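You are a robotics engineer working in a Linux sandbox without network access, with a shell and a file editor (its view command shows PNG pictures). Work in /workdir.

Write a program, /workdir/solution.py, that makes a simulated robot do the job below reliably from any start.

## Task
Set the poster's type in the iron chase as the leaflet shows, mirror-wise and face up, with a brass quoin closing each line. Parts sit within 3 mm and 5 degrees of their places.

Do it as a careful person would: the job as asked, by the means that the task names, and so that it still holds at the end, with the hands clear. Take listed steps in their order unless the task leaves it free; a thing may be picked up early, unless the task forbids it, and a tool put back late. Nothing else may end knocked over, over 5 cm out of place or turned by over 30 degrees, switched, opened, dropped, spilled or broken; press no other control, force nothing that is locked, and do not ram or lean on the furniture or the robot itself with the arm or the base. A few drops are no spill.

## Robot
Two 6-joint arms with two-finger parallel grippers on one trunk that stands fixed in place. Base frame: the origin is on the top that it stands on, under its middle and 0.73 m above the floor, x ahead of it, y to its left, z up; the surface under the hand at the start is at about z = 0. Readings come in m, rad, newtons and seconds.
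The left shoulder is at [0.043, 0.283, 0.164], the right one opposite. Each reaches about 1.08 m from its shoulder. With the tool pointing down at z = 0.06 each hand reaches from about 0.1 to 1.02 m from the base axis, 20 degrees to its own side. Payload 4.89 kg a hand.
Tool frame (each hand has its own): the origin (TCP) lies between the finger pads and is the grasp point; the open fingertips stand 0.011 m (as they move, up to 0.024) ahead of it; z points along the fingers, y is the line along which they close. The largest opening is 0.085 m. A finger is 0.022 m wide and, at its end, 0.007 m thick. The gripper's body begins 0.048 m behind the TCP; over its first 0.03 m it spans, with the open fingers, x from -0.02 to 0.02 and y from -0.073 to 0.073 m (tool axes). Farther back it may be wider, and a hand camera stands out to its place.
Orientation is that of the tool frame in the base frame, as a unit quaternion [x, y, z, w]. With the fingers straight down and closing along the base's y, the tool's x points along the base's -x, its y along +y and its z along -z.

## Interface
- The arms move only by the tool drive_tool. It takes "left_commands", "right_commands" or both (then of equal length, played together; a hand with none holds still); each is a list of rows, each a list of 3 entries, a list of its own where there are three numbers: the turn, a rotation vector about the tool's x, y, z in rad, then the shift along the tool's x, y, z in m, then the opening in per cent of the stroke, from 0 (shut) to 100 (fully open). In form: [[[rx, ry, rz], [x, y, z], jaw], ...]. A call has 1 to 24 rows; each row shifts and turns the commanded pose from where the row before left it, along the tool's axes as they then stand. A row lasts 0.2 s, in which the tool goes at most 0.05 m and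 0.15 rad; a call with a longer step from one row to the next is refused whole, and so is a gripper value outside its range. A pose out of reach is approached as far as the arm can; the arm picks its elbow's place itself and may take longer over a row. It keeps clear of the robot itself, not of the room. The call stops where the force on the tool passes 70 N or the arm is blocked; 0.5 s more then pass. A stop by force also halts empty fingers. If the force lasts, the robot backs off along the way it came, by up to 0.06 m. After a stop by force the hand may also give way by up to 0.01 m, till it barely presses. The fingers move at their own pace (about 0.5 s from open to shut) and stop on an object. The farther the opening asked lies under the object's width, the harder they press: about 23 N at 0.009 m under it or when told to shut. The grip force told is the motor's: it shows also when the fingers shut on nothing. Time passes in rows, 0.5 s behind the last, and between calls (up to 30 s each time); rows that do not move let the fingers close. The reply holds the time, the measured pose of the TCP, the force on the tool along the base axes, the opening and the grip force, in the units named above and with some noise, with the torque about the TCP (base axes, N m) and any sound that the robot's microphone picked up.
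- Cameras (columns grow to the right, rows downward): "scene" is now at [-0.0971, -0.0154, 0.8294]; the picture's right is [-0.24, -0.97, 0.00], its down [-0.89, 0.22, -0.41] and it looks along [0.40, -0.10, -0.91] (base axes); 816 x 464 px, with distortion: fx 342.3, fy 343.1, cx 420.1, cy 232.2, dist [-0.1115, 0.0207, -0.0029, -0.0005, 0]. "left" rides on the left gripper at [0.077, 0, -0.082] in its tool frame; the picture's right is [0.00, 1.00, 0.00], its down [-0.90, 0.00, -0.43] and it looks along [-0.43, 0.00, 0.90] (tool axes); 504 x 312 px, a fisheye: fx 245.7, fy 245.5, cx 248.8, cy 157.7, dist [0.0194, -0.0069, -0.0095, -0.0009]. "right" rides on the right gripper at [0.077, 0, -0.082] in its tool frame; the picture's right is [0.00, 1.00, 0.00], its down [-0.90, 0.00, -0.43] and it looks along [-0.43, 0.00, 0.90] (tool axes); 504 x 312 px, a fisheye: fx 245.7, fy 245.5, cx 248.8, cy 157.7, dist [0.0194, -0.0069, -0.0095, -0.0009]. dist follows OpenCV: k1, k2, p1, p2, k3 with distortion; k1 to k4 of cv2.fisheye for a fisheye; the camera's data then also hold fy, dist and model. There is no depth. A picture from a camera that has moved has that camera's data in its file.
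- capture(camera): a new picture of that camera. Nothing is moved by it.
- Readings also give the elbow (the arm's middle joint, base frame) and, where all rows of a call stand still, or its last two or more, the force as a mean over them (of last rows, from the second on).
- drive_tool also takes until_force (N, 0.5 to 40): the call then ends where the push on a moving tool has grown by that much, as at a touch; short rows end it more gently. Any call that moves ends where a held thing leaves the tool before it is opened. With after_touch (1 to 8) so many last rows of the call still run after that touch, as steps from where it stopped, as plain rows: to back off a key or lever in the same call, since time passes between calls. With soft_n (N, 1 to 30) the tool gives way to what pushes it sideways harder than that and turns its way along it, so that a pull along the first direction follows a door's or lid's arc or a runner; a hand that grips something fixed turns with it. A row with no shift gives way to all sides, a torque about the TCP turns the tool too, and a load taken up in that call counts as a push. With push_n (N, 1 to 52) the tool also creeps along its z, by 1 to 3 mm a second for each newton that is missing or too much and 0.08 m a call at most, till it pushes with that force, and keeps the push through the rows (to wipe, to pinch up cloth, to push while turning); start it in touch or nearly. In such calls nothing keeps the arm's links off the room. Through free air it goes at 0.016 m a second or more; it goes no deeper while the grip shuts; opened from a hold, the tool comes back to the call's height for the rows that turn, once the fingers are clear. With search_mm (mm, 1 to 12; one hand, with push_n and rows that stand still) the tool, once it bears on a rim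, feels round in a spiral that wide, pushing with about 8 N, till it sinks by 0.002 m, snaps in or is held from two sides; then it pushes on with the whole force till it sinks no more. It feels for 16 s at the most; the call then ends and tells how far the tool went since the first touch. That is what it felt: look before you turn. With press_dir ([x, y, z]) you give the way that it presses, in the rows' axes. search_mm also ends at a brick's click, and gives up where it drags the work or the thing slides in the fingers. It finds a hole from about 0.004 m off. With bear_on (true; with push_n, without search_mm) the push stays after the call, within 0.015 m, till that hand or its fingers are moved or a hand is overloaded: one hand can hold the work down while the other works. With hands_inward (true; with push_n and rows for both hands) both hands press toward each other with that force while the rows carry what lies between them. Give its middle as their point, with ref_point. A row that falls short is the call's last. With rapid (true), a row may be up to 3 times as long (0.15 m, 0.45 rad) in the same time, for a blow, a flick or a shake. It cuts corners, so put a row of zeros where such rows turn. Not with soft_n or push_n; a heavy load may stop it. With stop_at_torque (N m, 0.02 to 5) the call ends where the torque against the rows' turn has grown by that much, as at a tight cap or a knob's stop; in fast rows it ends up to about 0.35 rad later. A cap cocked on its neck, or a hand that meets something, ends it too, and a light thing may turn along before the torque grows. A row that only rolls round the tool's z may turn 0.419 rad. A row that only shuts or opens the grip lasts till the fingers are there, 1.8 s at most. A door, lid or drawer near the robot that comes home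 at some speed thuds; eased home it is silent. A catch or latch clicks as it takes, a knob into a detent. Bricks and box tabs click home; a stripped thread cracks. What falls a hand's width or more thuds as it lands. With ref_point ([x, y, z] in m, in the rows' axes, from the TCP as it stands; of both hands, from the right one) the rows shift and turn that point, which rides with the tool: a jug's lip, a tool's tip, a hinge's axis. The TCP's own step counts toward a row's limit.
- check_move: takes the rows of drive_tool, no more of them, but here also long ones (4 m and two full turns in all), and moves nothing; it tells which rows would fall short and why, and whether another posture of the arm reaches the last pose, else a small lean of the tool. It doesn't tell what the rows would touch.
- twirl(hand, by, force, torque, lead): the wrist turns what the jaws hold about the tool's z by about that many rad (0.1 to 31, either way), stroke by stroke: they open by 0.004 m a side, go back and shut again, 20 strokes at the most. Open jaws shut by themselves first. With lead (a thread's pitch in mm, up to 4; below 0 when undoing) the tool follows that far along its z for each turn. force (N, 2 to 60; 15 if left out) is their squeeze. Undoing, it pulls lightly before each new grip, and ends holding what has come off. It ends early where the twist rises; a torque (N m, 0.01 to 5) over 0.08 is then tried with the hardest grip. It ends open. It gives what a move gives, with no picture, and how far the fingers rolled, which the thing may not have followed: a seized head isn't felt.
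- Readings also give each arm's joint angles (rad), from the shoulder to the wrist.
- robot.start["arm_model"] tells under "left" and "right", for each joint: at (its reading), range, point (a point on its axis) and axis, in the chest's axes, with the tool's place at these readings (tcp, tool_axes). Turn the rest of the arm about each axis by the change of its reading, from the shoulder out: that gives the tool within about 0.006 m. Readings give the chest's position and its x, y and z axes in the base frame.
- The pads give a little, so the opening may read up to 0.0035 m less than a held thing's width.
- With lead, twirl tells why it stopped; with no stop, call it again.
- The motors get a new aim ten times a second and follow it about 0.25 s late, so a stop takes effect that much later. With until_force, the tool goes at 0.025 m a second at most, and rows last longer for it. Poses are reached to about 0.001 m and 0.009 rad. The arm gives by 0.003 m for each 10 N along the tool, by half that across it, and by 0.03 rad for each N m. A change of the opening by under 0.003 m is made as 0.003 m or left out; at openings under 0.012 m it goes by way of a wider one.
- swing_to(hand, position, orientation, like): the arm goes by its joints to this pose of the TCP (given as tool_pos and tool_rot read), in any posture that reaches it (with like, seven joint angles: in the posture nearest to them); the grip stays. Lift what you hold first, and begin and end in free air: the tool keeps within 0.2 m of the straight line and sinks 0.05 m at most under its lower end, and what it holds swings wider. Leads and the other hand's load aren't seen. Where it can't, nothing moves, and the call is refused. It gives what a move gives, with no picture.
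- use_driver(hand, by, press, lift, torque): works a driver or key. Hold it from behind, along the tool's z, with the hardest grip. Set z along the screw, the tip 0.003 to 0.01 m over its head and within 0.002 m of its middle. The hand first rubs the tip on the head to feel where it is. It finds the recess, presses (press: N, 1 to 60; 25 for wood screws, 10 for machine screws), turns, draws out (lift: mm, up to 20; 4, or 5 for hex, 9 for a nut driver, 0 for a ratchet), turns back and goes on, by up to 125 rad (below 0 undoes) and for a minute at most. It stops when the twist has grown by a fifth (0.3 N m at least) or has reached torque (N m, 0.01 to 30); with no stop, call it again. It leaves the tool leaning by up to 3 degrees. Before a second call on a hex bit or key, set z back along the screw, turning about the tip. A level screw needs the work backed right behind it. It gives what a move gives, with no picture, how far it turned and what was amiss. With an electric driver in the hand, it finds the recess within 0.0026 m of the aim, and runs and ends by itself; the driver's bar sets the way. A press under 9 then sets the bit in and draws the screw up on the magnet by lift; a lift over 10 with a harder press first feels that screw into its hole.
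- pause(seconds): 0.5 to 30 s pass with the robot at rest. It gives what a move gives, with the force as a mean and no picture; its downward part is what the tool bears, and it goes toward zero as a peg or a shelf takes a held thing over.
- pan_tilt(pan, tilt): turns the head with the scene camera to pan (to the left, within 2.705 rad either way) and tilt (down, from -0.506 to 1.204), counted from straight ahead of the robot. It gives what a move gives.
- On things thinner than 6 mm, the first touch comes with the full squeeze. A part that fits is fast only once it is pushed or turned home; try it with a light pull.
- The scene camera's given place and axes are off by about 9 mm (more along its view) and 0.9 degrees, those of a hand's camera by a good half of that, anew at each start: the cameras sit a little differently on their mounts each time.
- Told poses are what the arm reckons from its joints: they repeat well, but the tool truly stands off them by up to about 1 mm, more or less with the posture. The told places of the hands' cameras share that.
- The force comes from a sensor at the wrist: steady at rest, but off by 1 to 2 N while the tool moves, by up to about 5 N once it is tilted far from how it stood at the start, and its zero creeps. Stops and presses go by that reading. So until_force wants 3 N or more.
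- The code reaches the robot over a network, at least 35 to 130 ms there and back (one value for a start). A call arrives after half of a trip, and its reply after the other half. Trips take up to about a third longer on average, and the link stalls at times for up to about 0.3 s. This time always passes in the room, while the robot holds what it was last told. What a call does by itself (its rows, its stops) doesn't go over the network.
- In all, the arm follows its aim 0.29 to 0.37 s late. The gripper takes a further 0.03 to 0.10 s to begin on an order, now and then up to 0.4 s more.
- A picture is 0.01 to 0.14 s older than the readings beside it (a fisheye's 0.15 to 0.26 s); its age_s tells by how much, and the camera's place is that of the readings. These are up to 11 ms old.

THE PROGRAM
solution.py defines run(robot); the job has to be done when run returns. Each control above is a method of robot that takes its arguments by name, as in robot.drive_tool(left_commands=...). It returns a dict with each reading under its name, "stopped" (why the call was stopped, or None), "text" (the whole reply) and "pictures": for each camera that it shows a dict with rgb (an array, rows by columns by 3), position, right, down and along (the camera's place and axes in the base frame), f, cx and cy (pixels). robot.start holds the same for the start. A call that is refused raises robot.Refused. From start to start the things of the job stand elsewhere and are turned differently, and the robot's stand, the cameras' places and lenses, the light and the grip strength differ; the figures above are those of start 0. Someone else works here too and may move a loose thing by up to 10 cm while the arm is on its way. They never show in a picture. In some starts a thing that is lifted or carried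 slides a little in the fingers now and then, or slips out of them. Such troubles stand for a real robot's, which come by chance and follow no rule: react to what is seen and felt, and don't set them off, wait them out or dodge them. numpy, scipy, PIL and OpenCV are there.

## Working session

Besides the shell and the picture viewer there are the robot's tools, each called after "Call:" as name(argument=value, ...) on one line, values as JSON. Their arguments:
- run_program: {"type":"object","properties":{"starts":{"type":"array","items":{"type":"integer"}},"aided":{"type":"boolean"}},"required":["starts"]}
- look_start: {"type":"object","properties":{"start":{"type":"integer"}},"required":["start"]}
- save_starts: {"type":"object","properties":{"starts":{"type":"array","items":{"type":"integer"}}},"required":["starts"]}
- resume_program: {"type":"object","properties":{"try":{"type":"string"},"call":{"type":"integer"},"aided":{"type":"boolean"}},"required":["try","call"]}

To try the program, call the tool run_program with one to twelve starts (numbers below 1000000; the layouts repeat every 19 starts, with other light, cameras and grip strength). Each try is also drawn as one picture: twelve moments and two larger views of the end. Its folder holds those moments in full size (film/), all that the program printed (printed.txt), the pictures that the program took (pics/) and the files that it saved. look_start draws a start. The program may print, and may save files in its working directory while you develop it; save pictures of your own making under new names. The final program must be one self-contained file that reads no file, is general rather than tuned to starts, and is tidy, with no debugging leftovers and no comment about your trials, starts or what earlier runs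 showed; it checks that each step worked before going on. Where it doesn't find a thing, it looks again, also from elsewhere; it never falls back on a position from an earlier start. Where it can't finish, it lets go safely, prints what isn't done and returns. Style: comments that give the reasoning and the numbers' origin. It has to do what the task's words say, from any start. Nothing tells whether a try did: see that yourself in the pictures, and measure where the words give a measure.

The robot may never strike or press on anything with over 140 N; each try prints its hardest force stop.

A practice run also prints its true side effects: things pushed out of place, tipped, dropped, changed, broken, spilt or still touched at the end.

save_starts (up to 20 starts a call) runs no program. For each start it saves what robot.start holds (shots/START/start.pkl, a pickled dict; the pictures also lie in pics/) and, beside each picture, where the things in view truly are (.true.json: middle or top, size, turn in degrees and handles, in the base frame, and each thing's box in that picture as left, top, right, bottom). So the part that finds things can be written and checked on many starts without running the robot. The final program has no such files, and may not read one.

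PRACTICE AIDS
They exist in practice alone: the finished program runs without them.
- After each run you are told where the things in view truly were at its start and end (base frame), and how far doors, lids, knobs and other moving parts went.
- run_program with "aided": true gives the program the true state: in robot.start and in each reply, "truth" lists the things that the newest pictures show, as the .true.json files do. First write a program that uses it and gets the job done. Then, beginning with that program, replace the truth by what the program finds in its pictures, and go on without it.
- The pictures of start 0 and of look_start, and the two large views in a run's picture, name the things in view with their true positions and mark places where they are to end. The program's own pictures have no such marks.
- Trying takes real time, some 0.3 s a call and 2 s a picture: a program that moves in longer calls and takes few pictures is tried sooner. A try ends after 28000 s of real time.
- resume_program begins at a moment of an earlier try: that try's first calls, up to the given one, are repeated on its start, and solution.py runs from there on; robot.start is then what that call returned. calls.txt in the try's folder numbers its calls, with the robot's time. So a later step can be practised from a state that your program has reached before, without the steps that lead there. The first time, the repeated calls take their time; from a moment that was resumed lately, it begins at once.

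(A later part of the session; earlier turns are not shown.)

```bash
cd /workdir && sed -n 1,420p solution.py
```

```text
"""Sets RODA DE / LEITURA in the iron chase, mirror-wise and face up, with a quoin closing each line.

Lengths are in metres and angles in radians unless a name or comment says otherwise. A pose is a 4x4 matrix.
"""
from collections import Counter
from contextlib import suppress
from dataclasses import dataclass, replace
from functools import cache
from itertools import product

import cv2
import numpy as np
from scipy.ndimage import gaussian_filter1d, map_coordinates
from scipy.optimize import least_squares, minimize
from scipy.spatial.transform import Rotation

MM = 0.001
UP = np.array([0.0, 0.0, 1.0])
HANDS = ("left", "right")


class Trouble(Exception):
    """A step did not work; the message says what was seen or felt."""


class NoWay(Trouble):
    """An arm cannot get to a pose; it has not moved."""


# ---------------------------------------------------------------------------------------------------------------
# Poses and shapes
# ---------------------------------------------------------------------------------------------------------------

def shift(x=0.0, y=0.0, z=0.0):
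    pose = np.eye(4)
    pose[:3, 3] = x, y, z
    return pose


def turn(x=0.0, y=0.0, z=0.0):
    pose = np.eye(4)
    pose[:3, :3] = Rotation.from_rotvec([x, y, z]).as_matrix()
    return pose


def flat(x, y, yaw, z=0.0):
    return shift(x, y, z) @ turn(z=yaw)


def yaw_of(pose):
    return np.arctan2(pose[1, 0], pose[0, 0])


def wrap(angle, period=2 * np.pi):
    return (angle + period / 2) % period - period / 2


def outer(pose, points):
    """Points given in the pose's frame, in the base frame."""
    return np.asarray(points) @ pose[:3, :3].T + pose[:3, 3]


def inner(pose, points):
    """Points given in the base frame, in the pose's frame."""
    return (np.asarray(points) - pose[:3, 3]) @ pose[:3, :3]


def step_between(a, b):
    """Rotation vector and shift that lead from pose a to pose b, in a's axes."""
    step = np.linalg.inv(a) @ b
    return Rotation.from_matrix(step[:3, :3]).as_rotvec(), step[:3, 3]


def close_to(a, b, length, angle):
    rotation, offset = step_between(a, b)
    return np.linalg.norm(offset) <= length and np.linalg.norm(rotation) <= angle


def box_distance(points, half):
    """Signed distance from a box round the origin (two or three dimensions)."""
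    over = np.abs(points[..., :len(half)]) - half
    return np.linalg.norm(np.maximum(over, 0), axis=-1) + np.minimum(over.max(axis=-1), 0)


def segment_distance(points, a, b):
    along = np.clip(((points - a) * (b - a)).sum(-1) / ((b - a) ** 2).sum(-1), 0, 1)
    return np.linalg.norm(points - a - along[..., None] * (b - a), axis=-1)


DOWN = turn(y=np.pi)  # fingers straight down, closing along y


# ---------------------------------------------------------------------------------------------------------------
# The job's things. Sizes were measured in close pictures. A thing's frame stands in the middle of its underside.
# ---------------------------------------------------------------------------------------------------------------

# The leaflet's steps, in their order. In the chase's frame the FRENTE plate lies toward -y; the first line is the
# channel far from it, and each line runs from +x to -x because type reads mirror-wise.
LINES = (("R", "O", "D", "A", "space", "D", "E", "quoin"), ("L", "E", "I", "T", "U", "R", "A", "quoin"))
LINE_Y = (32.5 * MM, -32.5 * MM)
CHASE_HALF = np.array([122.8, 75.8]) * MM
CHANNEL_HALF = np.array([101.0, 21.5]) * MM  # a full line leaves 1 mm of play along it, and 1 mm across
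RAIL_Z, BED_Z = 18 * MM, 8 * MM
PLATE_MIDDLE, PLATE_HALF = np.array([0.0, -65.5]) * MM, np.array([35.2, 6.7]) * MM

# A part's y is its letter's "up"; all are equally long that way.
PART_LENGTH = 42 * MM
WIDTH = {kind: mm * MM for kind, mm in dict(R=27, O=28, D=26.5, A=29, E=24, L=25, I=18, T=28, U=30,
                                            space=20, quoin=20).items()}
BODY_Z, FACE_Z = 20 * MM, 23 * MM  # top of the body, and of the inked relief on it
TAPER, TAPER_HEIGHT = 3.5 * MM, 9 * MM  # a quoin is a wedge: all four sides draw in toward its underside
SAME_BOTH_WAYS = ("O", "I", "space", "quoin")
# Each part's kind and its pose in the chase's frame, in the order of setting, with the lines packed toward +x.
PLACES = [(kind, shift(CHANNEL_HALF[0] - sum(WIDTH[k] for k in line[:i]) - WIDTH[kind] / 2, y, BED_Z))
          for line, y in zip(LINES, LINE_Y) for i, kind in enumerate(line)]
ALL_KINDS = [kind for kind, _ in PLACES]

# The leaflet's easel leans away from the robot; its frame stands in the middle of its front edge.
LEAFLET_HALF_WIDTH, LEAFLET_HEIGHT, LEAFLET_SLOPE = 0.21, 0.26, np.radians(63)


# ---------------------------------------------------------------------------------------------------------------
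# The arms' geometry. Link lengths and joint ranges are those of robot.start["arm_model"]; the left arm mirrors
# the right one. A posture is (base turn, wrist's reach, wrist's height, wrist's pitch, wrist's swing, roll):
# along a straight line between two postures a tool that points down stays so, keeps its height and meets no
# joint's end.
# ---------------------------------------------------------------------------------------------------------------

MIRROR = {"left": np.array([1.0, -1.0, 1.0]), "right": np.ones(3)}
ARM_FOOT = np.array([0.06, -0.42, 0.0])
SHOULDER_Z, SHOULDER_SIDE, ELBOW_SIDE, WRIST_SIDE = 0.164, 0.138, -0.131, 0.127
UPPER_ARM, FOREARM, WRIST_LINK, TOOL_LENGTH = 0.425, 0.392, 0.1, 0.242
JOINT_LOW = np.array([-2.967, -1.658, 0.035, -1.152, 0.3, -3.054]) + 0.03  # the swing is kept off its singular zero
JOINT_HIGH = np.array([2.967, 1.955, 2.862, 4.765, 2.84, 3.054]) - 0.03
POSTURE_SCALE = np.array([0.5, 1.0, 1.0, 0.3, 0.3, 0.1])  # roughly the metres that the hand moves per unit

# Balls (x, y, z, radius; tool frame) that cover the real hand, its camera and the fingers open round a part ...
HAND_BALLS = np.array([(0, y * 0.032, 0.008, 0.013) for y in (-1, 1)] + [(0, y * 0.042, -0.015, 0.016) for y in (-1, 1)]
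                      + [(0, y * 0.048, -0.04, 0.023) for y in (-1, 1)] + [(0, y * 0.04, -0.066, 0.026) for y in (-1, 1)]
                      + [(-0.036, y * 0.014, -0.102, 0.024) for y in (-1, 1)]
                      + [(0.052, 0, -0.1, 0.02), (0.082, 0, -0.099, 0.021)]
                      + [(0, 0, z, 0.041) for z in (-0.105, -0.14, -0.175, -0.21)])
# ... and the wider ones that the robot's own guard keeps clear of its body, as check_move shows them.
GUARD_BALLS = np.array([(0, y * 0.046, 0.004, 0.015) for y in (-1, 1)] + [(0, y * 0.053, -0.054, 0.031) for y in (-1, 1)]
                       + [(0.084, 0, -0.099, 0.02), (-0.026, 0, -0.087, 0.04)]
                       + [(0, 0, z, 0.053) for z in (-0.089, -0.125, -0.16)] + [(0, 0, -0.2, 0.045)])
# The head's post as capsules (from, to, radius), and the bracket on it, which the guard does not know.
POST = ((np.array([0, 0, 0.0]), np.array([0, 0, 0.04]), 0.05), (np.array([-0.005, 0, 0.1]), np.array([-0.1, 0, 0.75]), 0.018),
        (np.array([-0.1, 0, 0.8]), np.array([-0.1, 0, 0.86]), 0.08))
BRACKET_MIDDLE, BRACKET_HALF = np.array([-0.0165, 0, 0.0955]), np.array([0.0885, 0.028, 0.0075])
ROOM_HALF_WIDTH = 0.74  # the table's ends, with a wall close beyond one of them
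WALL_BEHIND_LEAFLET = 0.21


def posture_of(hand, pose):
    """The posture (elbow up) that puts the tool at this pose, or None."""
    tool_x, tool_z = pose[:3, 0] * MIRROR[hand], pose[:3, 2] * MIRROR[hand]
    wrist = pose[:3, 3] * MIRROR[hand] - TOOL_LENGTH * tool_z - ARM_FOOT
    sideways = (SHOULDER_SIDE + ELBOW_SIDE + WRIST_SIDE) / np.hypot(*wrist[:2])
    if sideways > 0.95:
        return None
    base = wrap(np.arctan2(wrist[1], wrist[0]) - np.arcsin(sideways))
    ahead, side = np.array([np.cos(base), np.sin(base), 0]), np.array([-np.sin(base), np.cos(base), 0])
    pitch = np.arctan2(-tool_z @ ahead, -tool_z[2])
    link = np.cos(pitch) * ahead - np.sin(pitch) * UP
    wrist = wrist - WRIST_LINK * link
    return np.array([base, wrist @ ahead, wrist[2] - SHOULDER_Z, pitch, np.arccos(np.clip(tool_z @ side, -1, 1)),
                     np.arctan2(-tool_x @ np.cross(tool_z, link), -tool_x @ link)])


class Skeleton:
    """Where an arm's links are at each of some postures (rows)."""

    def __init__(self, hand, postures):
        base, reach, height, pitch, swing, roll = np.atleast_2d(postures).T[:, :, None]
        elbow = np.arccos(np.clip((reach ** 2 + height ** 2 - UPPER_ARM ** 2 - FOREARM ** 2)
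                                  / (2 * UPPER_ARM * FOREARM), -1, 1))
        lift = np.arctan2(reach, height) - np.arctan2(FOREARM * np.sin(elbow), UPPER_ARM + FOREARM * np.cos(elbow))
        joints = np.hstack([base, lift, elbow, lift + elbow - pitch, swing, roll])
        self.in_range = ((joints > JOINT_LOW) & (joints < JOINT_HIGH)).all(axis=1)

        ahead = np.hstack([np.cos(base), np.sin(base), 0 * base])
        side = np.cross(UP, ahead)
        link = np.cos(pitch) * ahead - np.sin(pitch) * UP
        tool_z = np.cos(swing) * side - np.sin(swing) * (np.sin(pitch) * ahead + np.cos(pitch) * UP)
        tool_x = -np.cos(roll) * link - np.sin(roll) * np.cross(tool_z, link)
        foot = ARM_FOOT + 0 * ahead
        ahead, side, link, tool_z, tool_x, foot = (v * MIRROR[hand] for v in (ahead, side, link, tool_z, tool_x, foot))
        shoulder = foot + SHOULDER_SIDE * side + SHOULDER_Z * UP
        elbow_outside = shoulder + UPPER_ARM * (np.sin(lift) * ahead + np.cos(lift) * UP)
        elbow_inside = elbow_outside + ELBOW_SIDE * side
        wrist1 = shoulder + reach * ahead + height * UP + ELBOW_SIDE * side
        wrist2 = wrist1 + WRIST_SIDE * side
        wrist3 = wrist2 + WRIST_LINK * link
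        self.tool = np.tile(np.eye(4), (len(base), 1, 1))
        self.tool[:, :3] = np.stack([tool_x, np.cross(tool_z, tool_x), tool_z, wrist3 + TOOL_LENGTH * tool_z], axis=-1)
        # Capsules as wide as the guard takes them.
        self.trunk = [(foot + 0.02 * UP, foot + 0.183 * UP, 0.094), (shoulder - 0.1 * side, shoulder + 0.013 * side, 0.077),
                      (shoulder, elbow_outside, 0.07)]
        self.limb = [(elbow_inside, elbow_outside, 0.07), (elbow_inside, wrist1, 0.05)]
        self.wrist = [(wrist1 - 0.013 * side, wrist2, 0.046), (wrist2, wrist3, 0.046)]

    def balls(self, capsules, in_tool=np.zeros((0, 4)), count=4):
        """Centres (posture, ball, xyz) and radii of balls strung along capsules and of others fixed to the tool."""
        centres = [np.linspace(a, b, count, axis=1) for a, b, _ in capsules]
        centres.append(in_tool[:, :3] @ self.tool[:, :3, :3].transpose(0, 2, 1) + self.tool[:, None, :3, 3])
        return np.concatenate(centres, axis=1), np.r_[np.repeat([r for _, _, r in capsules], count), in_tool[:, 3]]


def capsule_gap(balls, capsules):
    centres, radii = balls
    return np.min([(segment_distance(centres, a[..., None, :], b[..., None, :]) - r - radii).min(axis=1)
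                   for a, b, r in capsules], axis=0)


def easel_distance(leaflet, points):
    back, across, z = np.moveaxis(inner(leaflet, points), -1, 0)
    return np.max([z * np.cos(LEAFLET_SLOPE) - back * np.sin(LEAFLET_SLOPE), z - LEAFLET_HEIGHT,
                   np.abs(across) - LEAFLET_HALF_WIDTH], axis=0)


class Room:
    """Everything that one arm has to keep clear of, but for the low things on the table."""

    def __init__(self, hand, other_posture, leaflet):
        self.hand, self.leaflet = hand, leaflet
        other = Skeleton(HANDS[hand == "left"], other_posture)
        tool = other.tool[0]
        self.other_arm = other.trunk + other.limb + other.wrist + [
            (outer(tool, (0, 0, -TOOL_LENGTH)), outer(tool, (0, 0, -0.02)), 0.1)]

    def gap(self, postures, floor):
        """The narrowest gap at each posture; the whole hand also has to stay above the floor height."""
        arm = Skeleton(self.hand, postures)
        guarded, limbs = arm.balls(arm.wrist, GUARD_BALLS), arm.balls(arm.trunk[2:] + arm.limb, count=9)
        gaps = [np.where(arm.in_range, 1.0, -1.0), capsule_gap(guarded, arm.trunk + list(POST)),
                capsule_gap(guarded, self.other_arm), capsule_gap(limbs, self.other_arm + list(POST))]
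        for centres, radii in (arm.balls(arm.wrist, HAND_BALLS), limbs):
            nearest = np.min([easel_distance(self.leaflet, centres), box_distance(centres - BRACKET_MIDDLE, BRACKET_HALF),
                              WALL_BEHIND_LEAFLET - inner(self.leaflet, centres)[..., 0],
                              ROOM_HALF_WIDTH - np.abs(centres[..., 1]), centres[..., 2] - floor], axis=0)
            gaps.append((nearest - radii).min(axis=1))
        return np.min(gaps, axis=0)

    def pose_gap(self, *poses):
        """The narrowest gap at these poses of the tool, which may be down at the table."""
        postures = [posture_of(self.hand, pose) for pose in poses]
        return -1.0 if any(p is None for p in postures) else self.gap(np.array(postures), -0.02).min()

    def route(self, start, goal, floor, margin, rng):
        """Closely spaced postures from start to goal (two random trees grown toward each other), or None."""
        ends = np.array([start, goal])
        end_gaps = self.gap(ends, floor)

        def between(a, b):
            return np.linspace(a, b, 2 + int(np.linalg.norm((b - a) * POSTURE_SCALE) / 0.012))

        def free(a, b):
            # An end in a tight spot cannot have the whole margin, so the demand grows with the distance from it.
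            way = between(a, b)
            from_ends = np.linalg.norm((way[:, None] - ends) * POSTURE_SCALE, axis=2)
            demand = np.minimum(margin, (end_gaps - 2 * MM + 0.08 * from_ends).min(axis=1))
            return bool((self.gap(way, floor) >= demand).all())

        corners = [start, goal] if free(start, goal) else None
        trees = [[[start]], [[goal]]]  # each node is kept as its whole way from the root
        for attempt in range(600):
            if corners:
                break
            spread = np.array([0.8, 0.2, 0.15, 0.4, 0.4, 1.2]) * min(1.0, 0.2 + attempt / 100)
            node = start + rng.random() ** (1 + attempt % 2) * (goal - start) + rng.uniform(-1, 1, 6) * spread
            if self.gap(node, floor)[0] < min(margin, end_gaps.min()):
                continue
            joined = []
            for tree in trees:
                way = min(tree, key=lambda w: np.linalg.norm((w[-1] - node) * POSTURE_SCALE))
                if free(way[-1], node):
                    tree.append(way + [node])
                    joined.append(tree[-1])
            if len(joined) == 2:
                corners = joined[0] + joined[1][-2::-1]
        if not corners:
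            return None
        way = np.vstack([between(a, b) for a, b in zip(corners, corners[1:])])
        for _ in range(25 * (len(corners) > 2)):  # pull the way taut
            i, j = sorted(rng.integers(len(way), size=2))
            if j > i + 2 and free(way[i], way[j]):
                way = np.vstack([way[:i], between(way[i], way[j]), way[j + 1:]])
        return way


# ---------------------------------------------------------------------------------------------------------------
# Moving
# ---------------------------------------------------------------------------------------------------------------

STROKE = 0.085
ROWS_PER_CALL = 24
ROW_SHIFT, ROW_TURN = 0.04, 0.13  # a little under the 0.05 m and 0.15 rad that a row may have
TOUCH_N = 4.0  # the wrist's force reading wanders by 1 to 2 N on the move
TRAVEL_FLOOR = 0.05  # twice a part's height: the hand clears one that lies on another or on the chase
# Where an idle arm waits with its hand high: ahead, turned outward, and turned inward, which swings the
# shoulder's housing to the back and frees the table in front of it.
PARKS = [np.array([base, reach, height, 0, np.pi / 2, 0])
         for base, reach, height in ((-0.3, 0.15, 0.55), (-0.8, 0.15, 0.55), (1.4, 0.12, 0.62))]


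class Bot:
    """Moves the arms to poses. drive_tool's rows count from the pose last commanded, so that is kept here."""

    def __init__(self, robot):
        self.robot, self.reading = robot, robot.start
        self.aim = {hand: self.pose(hand) for hand in HANDS}
        self.opening = {hand: STROKE for hand in HANDS}
        self.leaflet = flat(2.0, 0.0, 0.0)  # until it has been seen, the hands stay above its height
        self.rng = np.random.default_rng(0)

    def pose(self, hand):
        pose = shift(*self.reading[hand + "_tool_pos"])
        pose[:3, :3] = Rotation.from_quat(self.reading[hand + "_tool_rot"]).as_matrix()
        return pose

    def posture(self, hand):
        return posture_of(hand, self.aim[hand])

    def width(self, hand):
        return self.reading[hand + "_grip_width"]

    def room(self, hand, other_posture=None):
        if other_posture is None:
            other_posture = self.posture(HANDS[hand == "left"])
        return Room(hand, other_posture, self.leaflet)

    def rows(self, hand, poses):
        jaw = float(np.clip(100 * self.opening[hand] / STROKE, 0, 100))
        return {hand + "_commands": [[v.tolist() for v in step_between(a, b)] + [jaw]
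                                     for a, b in zip([self.aim[hand]] + poses, poses)]}

    def drive(self, hand, poses, **options):
        """Goes through the poses, a row each. Returns why the arm was stopped on the way, or None."""
        for first in range(0, len(poses), ROWS_PER_CALL):
            batch = poses[first:first + ROWS_PER_CALL]
            self.reading = self.robot.drive_tool(**self.rows(hand, batch), **options)
            short = not close_to(batch[-1], self.pose(hand), 12 * MM, 0.05)  # half of that may be lag and drift
            stopped = self.reading["stopped"] or ("the arm fell short" if short else None)
            self.aim[hand] = self.pose(hand) if stopped else batch[-1]
            if stopped:
                return stopped
        return None

    def settle(self, hand):
        """Lets the arm come to rest and takes its aim anew: a slight error in angle makes it drift over a long way."""
        self.reading = self.robot.pause(seconds=0.5)
        self.aim[hand] = shift(*(self.pose(hand) - self.aim[hand])[:3, 3]) @ self.aim[hand]

    def straight(self, hand, goal, step=ROW_SHIFT, **options):
        start = self.aim[hand]
        rotation, offset = step_between(start, goal)
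        count = 1 + int(max(np.linalg.norm(offset) / step, np.linalg.norm(rotation) / min(ROW_TURN, 15 * step)))
        return self.drive(hand, [start @ shift(*offset * part) @ turn(*rotation * part)
                                 for part in np.arange(1, count + 1) / count], **options)

    def feel(self, hand, goal, step=1.5 * MM, force=TOUCH_N):
        """A slow straight move that ends at a touch. Tells whether there was one."""
        return self.straight(hand, goal, step, until_force=force) is not None

    def set_fingers(self, hand, opening):
        self.opening[hand] = opening
        self.drive(hand, [self.aim[hand]])

    def travel(self, hand, goal, floor=TRAVEL_FLOOR):
        """Goes through free air to a pose or a posture. A way that the robot's guard rejects is planned wider."""
        goal = goal if goal.ndim == 1 else posture_of(hand, goal)
        for margin in (0.025, 0.012, 0.04, 0.006):
            way = self.room(hand).route(self.posture(hand), goal, floor, margin, self.rng)
            if way is None:
                continue
            fine, poses = list(Skeleton(hand, way).tool), [self.aim[hand]]
            for pose, following in zip(fine, fine[1:]):
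                if not close_to(poses[-1], following, ROW_SHIFT, ROW_TURN):
                    poses.append(pose)
            poses = poses[1:] + fine[-1:]
            if self.allowed(hand, poses):
                stopped = self.drive(hand, poses)
                if stopped:
                    raise Trouble(f"the {hand} arm was stopped on its way: {stopped}")
                return
        raise NoWay(f"the {hand} arm has no free way")

    def allowed(self, hand, poses):
        """Asks the robot, with the poses thinned out to one call's rows."""
        every = -(-len(poses) // ROWS_PER_CALL)
        return "fall short" not in self.robot.check_move(**self.rows(hand, poses[::-every][::-1]))["text"]

    def park_for(self, hand, poses, margin):
        """The posture in which the other arm leaves this hand room for the poses (its present one first), or None."""
        present = self.posture(HANDS[hand == "left"])
        parks = sorted(PARKS, key=lambda park: np.abs(park - present).max() > 0.05)
        return next((park for park in parks if self.room(hand, park).pose_gap(*poses) >= margin), None)

    def make_way(self, hand, park):
        """Takes the other arm to its waiting place; this one steps aside first if it is in the way of that."""
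        other = HANDS[hand == "left"]
        if np.abs(park - self.posture(other)).max() > 0.05:
            if self.room(other).gap(park, TRAVEL_FLOOR)[0] < 0.03:
                self.travel(hand, PARKS[0])
            self.travel(other, park)


# ---------------------------------------------------------------------------------------------------------------
# Seeing: pictures, and the big things
# ---------------------------------------------------------------------------------------------------------------

GREY_EXCESS = 1.15  # how much more red and blue than green a grey thing has once the table is made neutral


class View:
    """A picture with its camera.

    The mount (shift, rotation vector; camera axes) corrects the camera's told place. The screens are balls
    (x, y, z, radius) that stand for the robot's own parts, which hide what lies behind them.
```

```bash
cd /workdir && sed -n 420,900p solution.py
```

```text
    (x, y, z, radius) that stand for the robot's own parts, which hide what lies behind them.
    """

    def __init__(self, picture, mount=np.zeros(6), screens=np.zeros((0, 4))):
        self.lens, self.screens = picture, screens
        self.told = shift(*picture["position"])
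        self.told[:3, :3] = Rotation.from_matrix(np.array([picture[k] for k in ("right", "down", "along")]).T).as_matrix()
        self.set_mount(mount)

        # Each camera has its own colour cast, so the channels are scaled till the table has equal ones. Whatever
        # the cast, the table is the greenest thing that is not dark.
        rgb = picture["rgb"].astype(np.float32)
        coarse = cv2.blur(rgb, (9, 9))[::4, ::4].reshape(-1, 3)
        coarse = coarse[coarse[:, 1] > 50]
        ratios = coarse / coarse[:, 1:2]
        other = np.maximum(ratios[:, 0], ratios[:, 2])
        table = np.median(ratios[other <= np.percentile(other, 15)], axis=0)
        table = np.median(ratios[np.linalg.norm(ratios - table, axis=1) < 0.07], axis=0)
        self.red, self.green, self.blue = cv2.split(rgb / table)
        # Warmth is nil on the table and on all that is grey, white or inked, in shade and in glints alike.
        self.warmth = self.red - self.blue
        # Greyness runs from -1 on the table to +1 on grey and white things.
        excess = cv2.GaussianBlur(np.minimum(self.red, self.blue) / (self.green + 1), (0, 0), 0.8) - 1
        self.greyness = np.clip(excess / 0.06 - 0.8, -1, 1)

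    def set_mount(self, mount):
        self.camera = self.told @ shift(*mount[:3]) @ turn(*mount[3:])
        self.eye = self.camera[:3, 3]

    def project(self, points):
        x, y, z = np.moveaxis(inner(self.camera, points), -1, 0)
        k = self.lens["dist"]
        if self.lens["model"] == "fisheye":
            radius = np.hypot(x, y) + 1e-12
            angle = np.minimum(np.arctan2(radius, z), 1.5)
            scale = angle * np.polyval([*k[::-1], 1], angle ** 2) / radius
            x, y = x * scale, y * scale
        else:
            x, y = x / np.maximum(z, 1e-3), y / np.maximum(z, 1e-3)
            r2 = x * x + y * y
            scale = np.polyval([k[4], k[1], k[0], 1], r2)
            x, y = (x * scale + 2 * k[2] * x * y + k[3] * (r2 + 2 * x * x),
                    y * scale + k[2] * (r2 + 2 * y * y) + 2 * k[3] * x * y)
        return np.stack([self.lens["f"] * x + self.lens["cx"], self.lens["fy"] * y + self.lens["cy"]], axis=-1)

    def clear(self, points):
        """Whether the picture shows these points. A fisheye's corners are black from 1 rad off its axis."""
        pixels, local = self.project(points), inner(self.camera, points)
        clear = (((pixels > 3) & (pixels < np.array(self.green.shape[::-1]) - 4)).all(axis=-1)
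                 & (np.arctan2(np.hypot(local[..., 0], local[..., 1]), local[..., 2]) < 0.98))
        clear[clear] = in_sight(self.eye, points[clear], self.screens)
        return clear

    def sample(self, layer, points):
        return read_at(layer, self.project(points))


def in_sight(eye, points, screens):
    rays = points - eye
    lengths = np.linalg.norm(rays, axis=-1, keepdims=True)
    balls = screens[:, :3] - eye
    along = rays / lengths @ balls.T
    return ~((along > 0) & (along < lengths) & ((balls ** 2).sum(axis=1) - along ** 2 < screens[:, 3] ** 2)).any(axis=-1)


def read_at(layer, pixels):
    return map_coordinates(layer, [pixels[..., 1], pixels[..., 0]], order=1)


def grid(x_range, y_range, step, z=0.0):
    """The middles of about step-sized cells that fill a rectangle, as (row, column, xyz)."""
    axes = [np.linspace(low, high, 2 * max(1, round((high - low) / step)) + 1)[1::2] for low, high in (x_range, y_range)]
    x, y = np.meshgrid(*axes, indexing="ij")
    return np.stack([x, y, z + 0 * x], axis=-1)


def best_flat_pose(view, patches, places, yaws):
    """Lays a pattern of patches (points, weight: + grey, - table) where the picture agrees with it best, or None."""
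    points = np.vstack([p.reshape(-1, 3) for p, _ in patches])
    weights = np.concatenate([np.full(p.size // 3, weight / p.size) for p, weight in patches])
    weights /= np.abs(weights).sum()
    places = places.reshape(-1, 1, 3)
    scores = np.array([view.sample(view.greyness, places + outer(turn(z=yaw), points)) @ weights for yaw in yaws])
    i, j = np.unravel_index(scores.argmax(), scores.shape)
    start = np.r_[places[j, 0, :2], yaws[i]]
    fit = minimize(lambda p: -view.sample(view.greyness, outer(flat(*p), points)) @ weights, start, method="Nelder-Mead",
                   options=dict(initial_simplex=start + np.vstack([np.zeros(3), np.diag([0.01, 0.01, 0.08])]), xatol=3e-4))
    return flat(*fit.x) if -fit.fun > 0.55 else None  # a clear view gives about 0.8


def find_leaflet(view):
    """The leaflet's white foot with the table before it and beside it, or None."""
    half, lean = LEAFLET_HALF_WIDTH, turn(y=-LEAFLET_SLOPE)
    patches = [(outer(lean, grid((0, 0.02), (-half, half), 0.007)[:, ::3]), 3), (grid((-0.02, 0), (-half, half), 0.007)[:, ::3], -3)]
    for side, way in product((-1, 1), (-1, 1)):
        patches.append((outer(lean, grid((0, 0.06), sorted([side * half, side * (half - way * 0.02)]), 0.007)[::2]), way))
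    return best_flat_pose(view, patches, grid((0.35, 0.75), (-0.35, 0.35), 0.012), np.radians(np.arange(-18, 19, 3)))


def find_chase(view, places):
    """The grey chase with the table all round it, or None."""
    points = grid((-0.14, 0.14), (-0.092, 0.092), 0.008, RAIL_Z).reshape(-1, 3)
    distance = box_distance(points, CHASE_HALF)
    patches = [(points[(distance < 0) & (distance > -0.016)][::2], 1), (points[distance > 0][::2], -1)]
    pose = best_flat_pose(view, patches, places, np.radians(np.arange(0, 180, 7.5)))
    if pose is None:
        return None
    # The outline is the same both ways round; the yellow plate tells which side is the front.
    plate = grid(*np.c_[PLATE_MIDDLE - PLATE_HALF, PLATE_MIDDLE + PLATE_HALF], 0.005, RAIL_Z)
    ways = [pose, pose @ turn(z=np.pi)]
    yellow = [view.sample(view.warmth, outer(way, plate)).mean() for way in ways]
    return ways[int(np.argmax(yellow))] if abs(yellow[0] - yellow[1]) > 15 else None


def measure_edges(view, chase, reach):
    """Looks for the chase's upper edges and its plate's within reach pixels of where this pose puts them.

    Returns the points found (chase frame), their pixels, the edges' normals in the picture, and which points lie
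    on edges that run across the chase: of those found, and of all that the camera could see.
    """
    eye, found, crosswise = inner(chase, view.eye), [], []
    steps = np.arange(-reach - 2, reach + 2.01, 0.25)
    for (middle, half), normal in product(((np.zeros(2), CHASE_HALF), (PLATE_MIDDLE, PLATE_HALF)),
                                          np.array([(1, 0), (-1, 0), (0, 1), (0, -1)])):
        along, edge = np.abs(normal[::-1]), middle + normal * half
        shares = np.linspace(-1, 1, 2 + int(half @ along / 0.004))[:, None] * (half @ along - 0.004)
        points = np.c_[edge + along * shares, np.full(len(shares), RAIL_Z)]
        points = points[view.clear(outer(chase, points))]
        side_width = (eye[:2] - edge) @ normal * RAIL_Z * view.lens["f"] / np.sum((eye[:2] - edge) ** 2 * np.abs(normal) + eye[2] ** 2 / 2)
        # Each layer rises outward across its edge. The iron's sides mirror the table, so their feet are of no use.
        if half is PLATE_HALF:
            layer = -view.red / 3
        elif side_width > 2.5:
            layer = -view.green / 2
        elif side_width < 0.7:
            layer = view.green - (view.red + view.blue) / (2 * GREY_EXCESS)
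        else:
            continue
        pixels = view.project(outer(chase, points))
        tangent = view.project(outer(chase, points + np.r_[along, 0] * 1e-4)) - pixels
        tangent /= np.linalg.norm(tangent, axis=1, keepdims=True)
        across = tangent[:, ::-1] * (-1, 1)
        across *= np.sign(((view.project(outer(chase, points + np.r_[normal, 0] * 1e-4)) - pixels) * across).sum(axis=1))[:, None]
        strips = (pixels[:, None, None] + steps[:, None, None] * across[:, None, None]
                  + np.arange(-3, 4)[:, None] * tangent[:, None, None])
        slope = 4 * gaussian_filter1d(read_at(layer, strips).mean(axis=2), 3, axis=1, order=1)
        peak = 8 + slope[:, 8:-8].argmax(axis=1)
        before, at, after = (slope[np.arange(len(peak)), peak + k] for k in (-1, 0, 1))
        offset = steps[peak] + 0.125 * (before - after) / np.minimum(before - 2 * at + after, -1e-6)
        crosswise.append(np.full(len(points), normal[0] != 0))
        good = (at > 1.2) & (at >= np.maximum(before, after))
        found.append([values[good] for values in (points, pixels + offset[:, None] * across, across, crosswise[-1])])
    return *(np.concatenate(values) for values in zip(*found)), np.concatenate(crosswise)


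def edge_misfit(view, chase, edges):
    points, pixels, across = edges[:3]
    return ((view.project(outer(chase, points)) - pixels) * across).sum(axis=1)


def align_chase(view, chase, reaches=(8, 4, 2)):
    """The chase's pose fitted to its edges, and the share of them that agrees, lengthwise or crosswise (the lesser)."""
    change = np.zeros(3)
    for reach in reaches:
        edges = measure_edges(view, chase @ flat(*change), reach)
        change = least_squares(lambda c: np.r_[edge_misfit(view, chase @ flat(*c), edges), c * (30, 30, 5)], change,
                               loss="cauchy", f_scale=max(0.4, reach / 5), x_scale=1e-3).x
    chase = chase @ flat(*change)
    agreeing = edges[3][np.abs(edge_misfit(view, chase, edges)) < 1]
    return chase, min((agreeing == way).sum() / max((edges[4] == way).sum(), 6) for way in (False, True))


def calibrate(views, chases):
    """A hand camera's true mount and the chase's pose, from views of it and the pose that each suggests alone."""
    def misfit(numbers, all_edges):
        for view in views:
            view.set_mount(numbers[:6])
        chase = flat(*numbers[6:])
        # The last term says that a mount is off by millimetres and hundredths of a radian, as the robot's notes do.
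        return np.concatenate([edge_misfit(view, chase, edges) for view, edges in zip(views, all_edges)]
                              + [numbers[:6] * np.repeat([60, 40], 3)])

    numbers = np.r_[np.zeros(6), chases[0][:2, 3], yaw_of(chases[0])]
    for reach, scale in ((5, 5.0), (3, 0.6), (1.5, 0.3)):
        all_edges = [measure_edges(view, chase, reach) for view, chase in zip(views, chases)]
        numbers = least_squares(misfit, numbers, args=(all_edges,), loss="cauchy", f_scale=scale, x_scale=1e-3).x
        error = np.median(np.abs(misfit(numbers, all_edges)))
        chases = [flat(*numbers[6:])] * len(views)
    return numbers[:6], chases[0], error


# ---------------------------------------------------------------------------------------------------------------
# Seeing: the parts
# ---------------------------------------------------------------------------------------------------------------

def arc(x, y, radius, first, last):
    return [(x + radius * np.cos(a), y + radius * np.sin(a)) for a in np.radians(np.linspace(first, last, 7))]


# The middle lines of the letters as they lie on the blocks (so mirrored), in mm. Strokes are 5.7 mm wide and are
# cut off square 2 mm inside a block's sides and 2.5 mm inside its ends.
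STROKES = dict(
    R=[[(8.65, -22), (8.65, 22)], [(14, 15.65), *arc(0.5, 6.5, 9.15, 90, 270), (8.65, -2.65)], [(-1, -4), (-9.6, -22)]],
    O=[[*arc(0, 6.5, 9.15, 0, 180), *arc(0, -6.5, 9.15, 180, 360), (9.15, 6.5)]],
    D=[[(8.4, -22), (8.4, 22)], [(14, 15.65), *arc(0, 7.25, 8.4, 90, 180), *arc(0, -7.25, 8.4, 180, 270), (14, -15.65)]],
    A=[[(-10.1, -22), (-0.4, 22)], [(10.1, -22), (0.4, 22)], [(-6, -7.95), (6, -7.95)]],
    E=[[(7.15, -22), (7.15, 22)], [(-14, 15.65), (14, 15.65)], [(-14, -15.65), (14, -15.65)], [(-3.5, 0), (7, 0)]],
    L=[[(7.65, -22), (7.65, 22)], [(-14, -15.65), (14, -15.65)]],
    I=[[(0, -22), (0, 22)]],
    T=[[(0, -22), (0, 15)], [(-14, 15.65), (14, 15.65)]],
    U=[[(10.15, 22), *arc(0, -5.5, 10.15, 360, 180), (-10.15, 22)]])
PLAIN_HEIGHT = dict(space=19 * MM, quoin=20 * MM)  # the parts without a letter
INK_STEP = 0.25 * MM
BLUR_PX = 1.1  # how far the cameras smear colour
GOOD_MATCH = 0.85


@cache
def ink_map(kind):
    """1 where the face is inked, on a 64 mm square round the part's middle."""
    points = grid((-0.032, 0.032), (-0.032, 0.032), INK_STEP)[..., :2]
    ink = np.zeros(points.shape[:2], bool)
    for line in STROKES.get(kind, ()):
        line = np.array(line) * MM
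        ink |= segment_distance(points[:, :, None], line[:-1], line[1:]).min(axis=-1) < 2.85 * MM
    ink &= box_distance(points, (WIDTH[kind] / 2 - 2 * MM, PART_LENGTH / 2 - 2.5 * MM)) < 0
    return cv2.GaussianBlur(ink.astype(np.float32), (0, 0), 1.5)


def half_size(kind):
    return np.array([WIDTH[kind], PART_LENGTH, PLAIN_HEIGHT.get(kind, FACE_Z)]) / 2


@cache
def faces(kind):
    """The outward normals and the offsets of the planes that bound a part's body."""
    x, y, _ = half_size(kind)
    planes = [(0, 0, 1, PLAIN_HEIGHT.get(kind, BODY_Z)), (0, 0, -1, 0)]
    for way in (-1, 1):
        planes += [(way, 0, 0, x), (0, way, 0, y)]
        if kind == "quoin":
            planes += [(way, 0, -TAPER / TAPER_HEIGHT, x - TAPER), (0, way, -TAPER / TAPER_HEIGHT, y - TAPER)]
    planes = np.float32(planes)
    return planes[:, :3], planes[:, 3]


def on_rails(chase, points):
    x, y, _ = np.moveaxis(np.abs(inner(chase, points)), -1, 0)
    return (x < CHASE_HALF[0]) & (y < CHASE_HALF[1]) & ((x > CHANNEL_HALF[0]) | (np.abs(y - LINE_Y[0]) > CHANNEL_HALF[1]))


def on_plate(chase, points, margin):
    return box_distance(inner(chase, points)[..., :2] - PLATE_MIDDLE, PLATE_HALF) < margin


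@dataclass(eq=False)
class Part:
    kind: str
    pose: np.ndarray
    match: float = 0.0  # how well the picture that showed it agreed with this, up to 1
    detail: float = 0.0  # how many pixels of that picture lay on its face
    rivals: tuple = ()  # other letters that agreed nearly as well

    def middle(self):
        return outer(self.pose, half_size(self.kind)[2] * UP)

    def corners(self):
        return outer(self.pose, np.array(list(product((-1, 1), (-1, 1), (0, 2)))) * half_size(self.kind))

    def distance(self, points):
        half = half_size(self.kind)
        return box_distance(inner(self.pose, points) - half[2] * UP, half)

    def upright(self):
        """Whether it stands face up on the table."""
        return self.pose[2, 2] > 0.999 and abs(self.pose[2, 3]) < 1 * MM

    def sits_as(self, other, length=3 * MM, angle=np.radians(5)):
        flips = (0, np.pi) if self.kind in SAME_BOTH_WAYS else (0,)
        return any(close_to(self.pose @ turn(z=flip), other.pose, length, angle) for flip in flips)


def part_around(kind, middle, rotation):
    return Part(kind, shift(*middle) @ rotation @ shift(z=-half_size(kind)[2]))


class Patch:
    """A small square of a view round a point, seen straight on, in which parts are drawn and compared.

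    The chase and the known parts are drawn into it beforehand: they may hide some of a part, and a neighbour must
    not pull a fit toward itself.
    """

    def __init__(self, view, middle, step, half, known=(), chase=None):
        sight = middle - view.eye
        self.frame = shift(*middle)
        self.frame[:3, :3] = Rotation.align_vectors([sight], [UP])[0].as_matrix()
        self.view, self.step, self.half = view, step, half
        self.points = outer(self.frame, grid((-half, half), (-half, half), step))
        self.rays = np.float32(self.points - view.eye)
        pixel = np.linalg.norm(sight) / view.lens["f"]
        self.blur = np.hypot(BLUR_PX * pixel / step, 0.6)
        self.warmth = view.sample(cv2.GaussianBlur(view.warmth, (0, 0), 0.6 * step / pixel), self.points)
        self.backdrop, self.depth = np.zeros_like(self.warmth), np.full_like(self.warmth, 9)  # depth: in ray lengths
        if chase is not None:
            depth = (RAIL_Z - view.eye[2]) / self.rays[..., 2]
            at_rails = view.eye + self.rays * depth[..., None]
            self.depth = np.where(on_rails(chase, at_rails), np.float32(depth), self.depth)
            self.backdrop = self.warmth * on_plate(chase, at_rails, 2 * MM)
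        for part in sorted(known, key=lambda part: np.linalg.norm(part.middle() - view.eye)):
            if segment_distance(part.middle(), view.eye, middle + sight) < 1.4 * half + 0.03:
                self.backdrop, self.depth = self.explain(part)[0], np.minimum(self.depth, self.cast(part)[1])

    def cast(self, part):
        """How much of each cell the part's x side, y side, z side and ink fill, and the part's depth there."""
        normals, offsets = faces(part.kind)
        eye, rays = np.float32(inner(part.pose, self.view.eye)), np.float32(part.pose[:3, :3].T) @ self.rays.reshape(-1, 3).T
        heights = normals @ eye - offsets
        # A ray is inside once it is through all faces that look toward the eye, and till it meets any other.
        lengths = np.abs(heights)[:, None] / np.maximum(-np.sign(heights)[:, None] * normals @ rays, 1e-6)
        lengths, rays = lengths.reshape(-1, *self.depth.shape), rays.reshape(-1, *self.depth.shape)
        axes = np.abs(normals).argmax(axis=1)
        enters = np.array([lengths[(heights > 0) & (axes == axis)].max(axis=0, initial=-9) for axis in range(3)])
        enter, leave = enters.max(axis=0), lengths[heights <= 0].min(axis=0)
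        sharpness = np.float32(0.3 * np.linalg.norm(eye) / self.step)  # edges are a cell wide, so fits see slopes
        sides = np.clip(1 + (enters - enter) * 2 * sharpness, 0, 1)
        body = np.clip(0.5 + (leave - enter) * sharpness, 0, 1) * (enter < self.depth)
        to_face = (np.float32(FACE_Z) - eye[2]) / rays[2]
        face = (eye[:2, None, None] + rays[:2] * to_face + np.float32(0.032)) / INK_STEP - 0.5
        ink = cv2.remap(ink_map(part.kind), face[1], face[0], cv2.INTER_LINEAR) * ((to_face < self.depth) & (eye[2] > FACE_Z))
        return cv2.merge([*(sides * (body * (1 - ink) / sides.sum(axis=0))), ink]), np.where(body > 0.5, enter, np.float32(9))

    def draw(self, part):
        return cv2.GaussianBlur(self.cast(part)[0], (0, 0), self.blur)

    def explain(self, part):
        """The backdrop with the part on it, and the part's layers. The light sets a face's warmth, so that is fitted."""
        layers = self.draw(part)
        behind = self.backdrop * (1 - layers.sum(axis=2))
        columns = layers.reshape(-1, 4)
        shades = np.linalg.solve(columns.T @ columns + np.eye(4), columns.T @ (self.warmth - behind).ravel())
        brightest = max(0, shades[np.argmax(shades * columns.sum(axis=0))])
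        shades = np.clip(shades, [0.2 * brightest] * 3 + [0], [np.inf] * 3 + [0.3 * brightest])
        return behind + layers @ np.float32(shades), layers

    def match(self, part):
        """Of the contrast round the part that the backdrop does not account for, the share that the part does."""
        drawn, layers = self.explain(part)
        near = cv2.dilate(layers.sum(axis=2), np.ones((5, 5))) > 0.05
        if not near.any():
            return 0.0
        contrast = np.var((self.warmth - self.backdrop * (1 - layers.sum(axis=2)))[near])
        return (contrast - np.mean((drawn - self.warmth)[near] ** 2)) / (contrast + 1)

    def gains(self, part, small):
        """How much misfit the part, as drawn in the middle of a smaller patch, would take away at each shift."""
        layers = small.draw(part)
        # Of the three sides in view, those that face upward get the most light.
        light = 0.6 + 0.4 * np.maximum(0, np.sign(inner(part.pose, self.view.eye) - UP * half_size(part.kind)) * part.pose[2, :3])
        drawn = layers @ np.float32([*light, 0.1])
        covered = cv2.matchTemplate(self.backdrop * (2 * self.warmth - self.backdrop), layers.sum(axis=2), cv2.TM_CCORR)
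        return cv2.matchTemplate(self.warmth, drawn, cv2.TM_CCORR) ** 2 / ((drawn ** 2).sum() + 1) - covered

    def cells(self, points, small):
        """The shifts, as gains() counts them, that put the smaller patch's middle on these points."""
        eye, local = inner(self.frame, self.view.eye), inner(self.frame, points)
        across = local[..., :2] * eye[2] / (eye[2] - local[..., 2:])
        last = len(self.warmth) - len(small.warmth)
        return tuple(np.moveaxis(np.clip(np.rint(across / self.step + last / 2), 0, last).astype(int), -1, 0))

    def material(self, part):
        """What the part is made of. Neither ink nor a glint changes this hue, as both are grey."""
        weights = self.draw(part)[..., 2:].sum(axis=2) ** 6
        redness = self.view.sample(self.view.red - GREY_EXCESS * self.view.green, self.points)
        hue = (weights * redness).sum() / ((weights * self.warmth).sum() + 1)
        return "quoin" if hue < 0.39 else "space" if hue > 0.62 else "wood"


STANDING, SLIDING, FREE = [0, 1, 5], [2], [0, 1, 2, 3, 4, 5]  # of the shifts along x, y, z and the turns


def refine(patches, part, freedoms):
    """Moves the part till it agrees best with the patches (Gauss-Newton); returns the misfit that is left."""
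    def moved(numbers):
        step = np.zeros(6)
        step[freedoms] = numbers
        centre = shift(z=half_size(part.kind)[2])
        return Part(part.kind, part.pose @ centre @ shift(*step[:3] * MM) @ turn(*step[3:] * 0.05) @ np.linalg.inv(centre))

    def misfit(trial):
        return np.concatenate([(patch.explain(trial)[0] - patch.warmth).ravel() for patch in patches])

    now = misfit(part)
    for _ in range(4 + 2 * len(freedoms)):
        slopes = np.array([misfit(moved(nudge)) - now for nudge in 0.3 * np.eye(len(freedoms))]).T / 0.3
        change = np.linalg.lstsq(slopes, -now, rcond=1e-3)[0]
        change /= max(1, np.abs(change).max() / 2)
        # Along the line of sight a part changes little, and the plain step falls short.
        trials = [moved(change * stretch) for stretch in (1, 2.5)]
        left, trial = min(((misfit(trial), trial) for trial in trials), key=lambda pair: pair[0] @ pair[0])
        gain = 1 - (left @ left) / (now @ now + 1)
        if gain > 0:
            now, part.pose = left, trial.pose
        if gain < 0.004:
            break
    part.match = np.mean([patch.match(part) for patch in patches])
    return now @ now


def best_trials(views, trials, middles, known, chase, count):
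    """Of some (kind, rotation) and middles, the parts that promise to explain the views best, each unlike the others."""
    centre = middles.mean(axis=0)
    half = 0.032 + np.abs(middles - centre).max()
    pairs = [(Patch(view, centre, 2 * MM, round(half / (2 * MM)) * 2 * MM, known, chase), Patch(view, centre, 2 * MM, 0.03))
             for view in views]
    cells, scored = [wide.cells(middles, small) for wide, small in pairs], []
    for kind, rotation in trials:
        part = part_around(kind, centre, rotation)
        gains = sum(wide.gains(part, small)[where] for (wide, small), where in zip(pairs, cells))
        scored.append((gains.max(), part_around(kind, middles[gains.argmax()], rotation)))
    best = []
    for _, part in sorted(scored, key=lambda entry: -entry[0]):
        if len(best) < count and not any(part.kind == other.kind and close_to(part.pose, other.pose, 1, 0.6) for other in best):
            best.append(part)
    return best


def identify(view, spot, known, chase):
    """The upright part within 15 mm of a spot on the table that explains the picture best."""
    middles, rivals = spot + grid((-0.015, 0.015), (-0.015, 0.015), 1.5 * MM, FACE_Z / 2).reshape(-1, 3), []
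    for kinds, count in ((STROKES, 5), (["quoin"], 1)):
        rivals += best_trials([view], [(kind, turn(z=yaw)) for kind in kinds for yaw in
                                       np.radians(np.arange(0, 180 if kind in SAME_BOTH_WAYS else 360, 10))],
                              middles, known, chase, count)
    fine = Patch(view, rivals[0].middle(), 1 * MM, 0.036, known, chase)
    for part in rivals:
        part.pose[2, 3] = 0
    misfits = [refine([fine], part, STANDING) for part in rivals]
    material = fine.material(rivals[int(np.argmin(misfits))])
    for i, part in enumerate(rivals):
        if (material == "wood") != (part.kind in STROKES):
            misfits[i], part.match = 2 * misfits[i], part.match / 2
        elif material != "wood":
            part.kind = material
    best = rivals[int(np.argmin(misfits))]
    best.rivals = tuple(part.kind for part, misfit in zip(rivals, misfits) if misfit < 1.3 * min(misfits) and part is not best)
    best.detail = cv2.contourArea(np.float32(view.project(best.corners()[[1, 3, 7, 5]])))
    return best


# The ways a part can lie: face up, on a side, on an end, face down.
RESTS = [np.eye(4), turn(y=np.pi / 2), turn(y=-np.pi / 2), turn(x=np.pi / 2), turn(x=-np.pi / 2), turn(y=np.pi)]


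def locate_fallen(views, kind, point, known, chase):
    """A part that lies anyhow within 4 cm of a point, perhaps on other things; views from several sides tell how."""
    rests = RESTS[:1] + RESTS[3:4] if kind == "space" else RESTS  # the space is plain and as good as square
    trials = [(kind, turn(z=yaw) @ tilt @ rest) for rest in rests for yaw in np.radians(np.arange(0, 360, 15))
              for tilt in (np.eye(4), turn(x=0.45), turn(x=-0.45), turn(y=0.45), turn(y=-0.45))]
    for reach, some in ((0.045, trials[::35]), (0.012, trials)):
        middles = np.vstack([grid((-reach, reach), (-reach, reach), 3 * MM, z).reshape(-1, 3) for z in np.arange(9, 46, 4) * MM])
        rivals = best_trials(views, some, middles + point * (1, 1, 0), known, chase, 8)
        point = rivals[0].middle()
    patches = [Patch(view, point, 1.2 * MM, 0.042, known, chase) for view in views]
    return min(rivals, key=lambda part: refine(patches, part, FREE))


def unexplained(view, known, chase, margin):
    """How much warm colour each pixel has that neither a known part nor the chase's plate accounts for."""
    warm = np.clip(view.warmth / (view.green + 10) - 0.2, 0, 0.4)
    plate = outer(chase, [(*PLATE_MIDDLE + PLATE_HALF * way, RAIL_Z) for way in product((-1, 0, 1), (-1, 1))])
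    for corners in [plate] + [part.corners() for part in known]:
        outline = cv2.convexHull(np.rint(view.project(corners)).astype(np.int32))
        cv2.polylines(cv2.fillConvexPoly(warm, outline, 0), [outline], True, 0, 2 * margin)
    return warm


def find_parts(view, spots, wanted, known, chase):
    """The parts that stand at the wanted ones of the spots (a 4 mm grid on the table), beside the known ones."""
    pixels, wanted, parts = view.project(spots + 0.012 * UP), wanted.copy(), []
    for _ in range(30):
```

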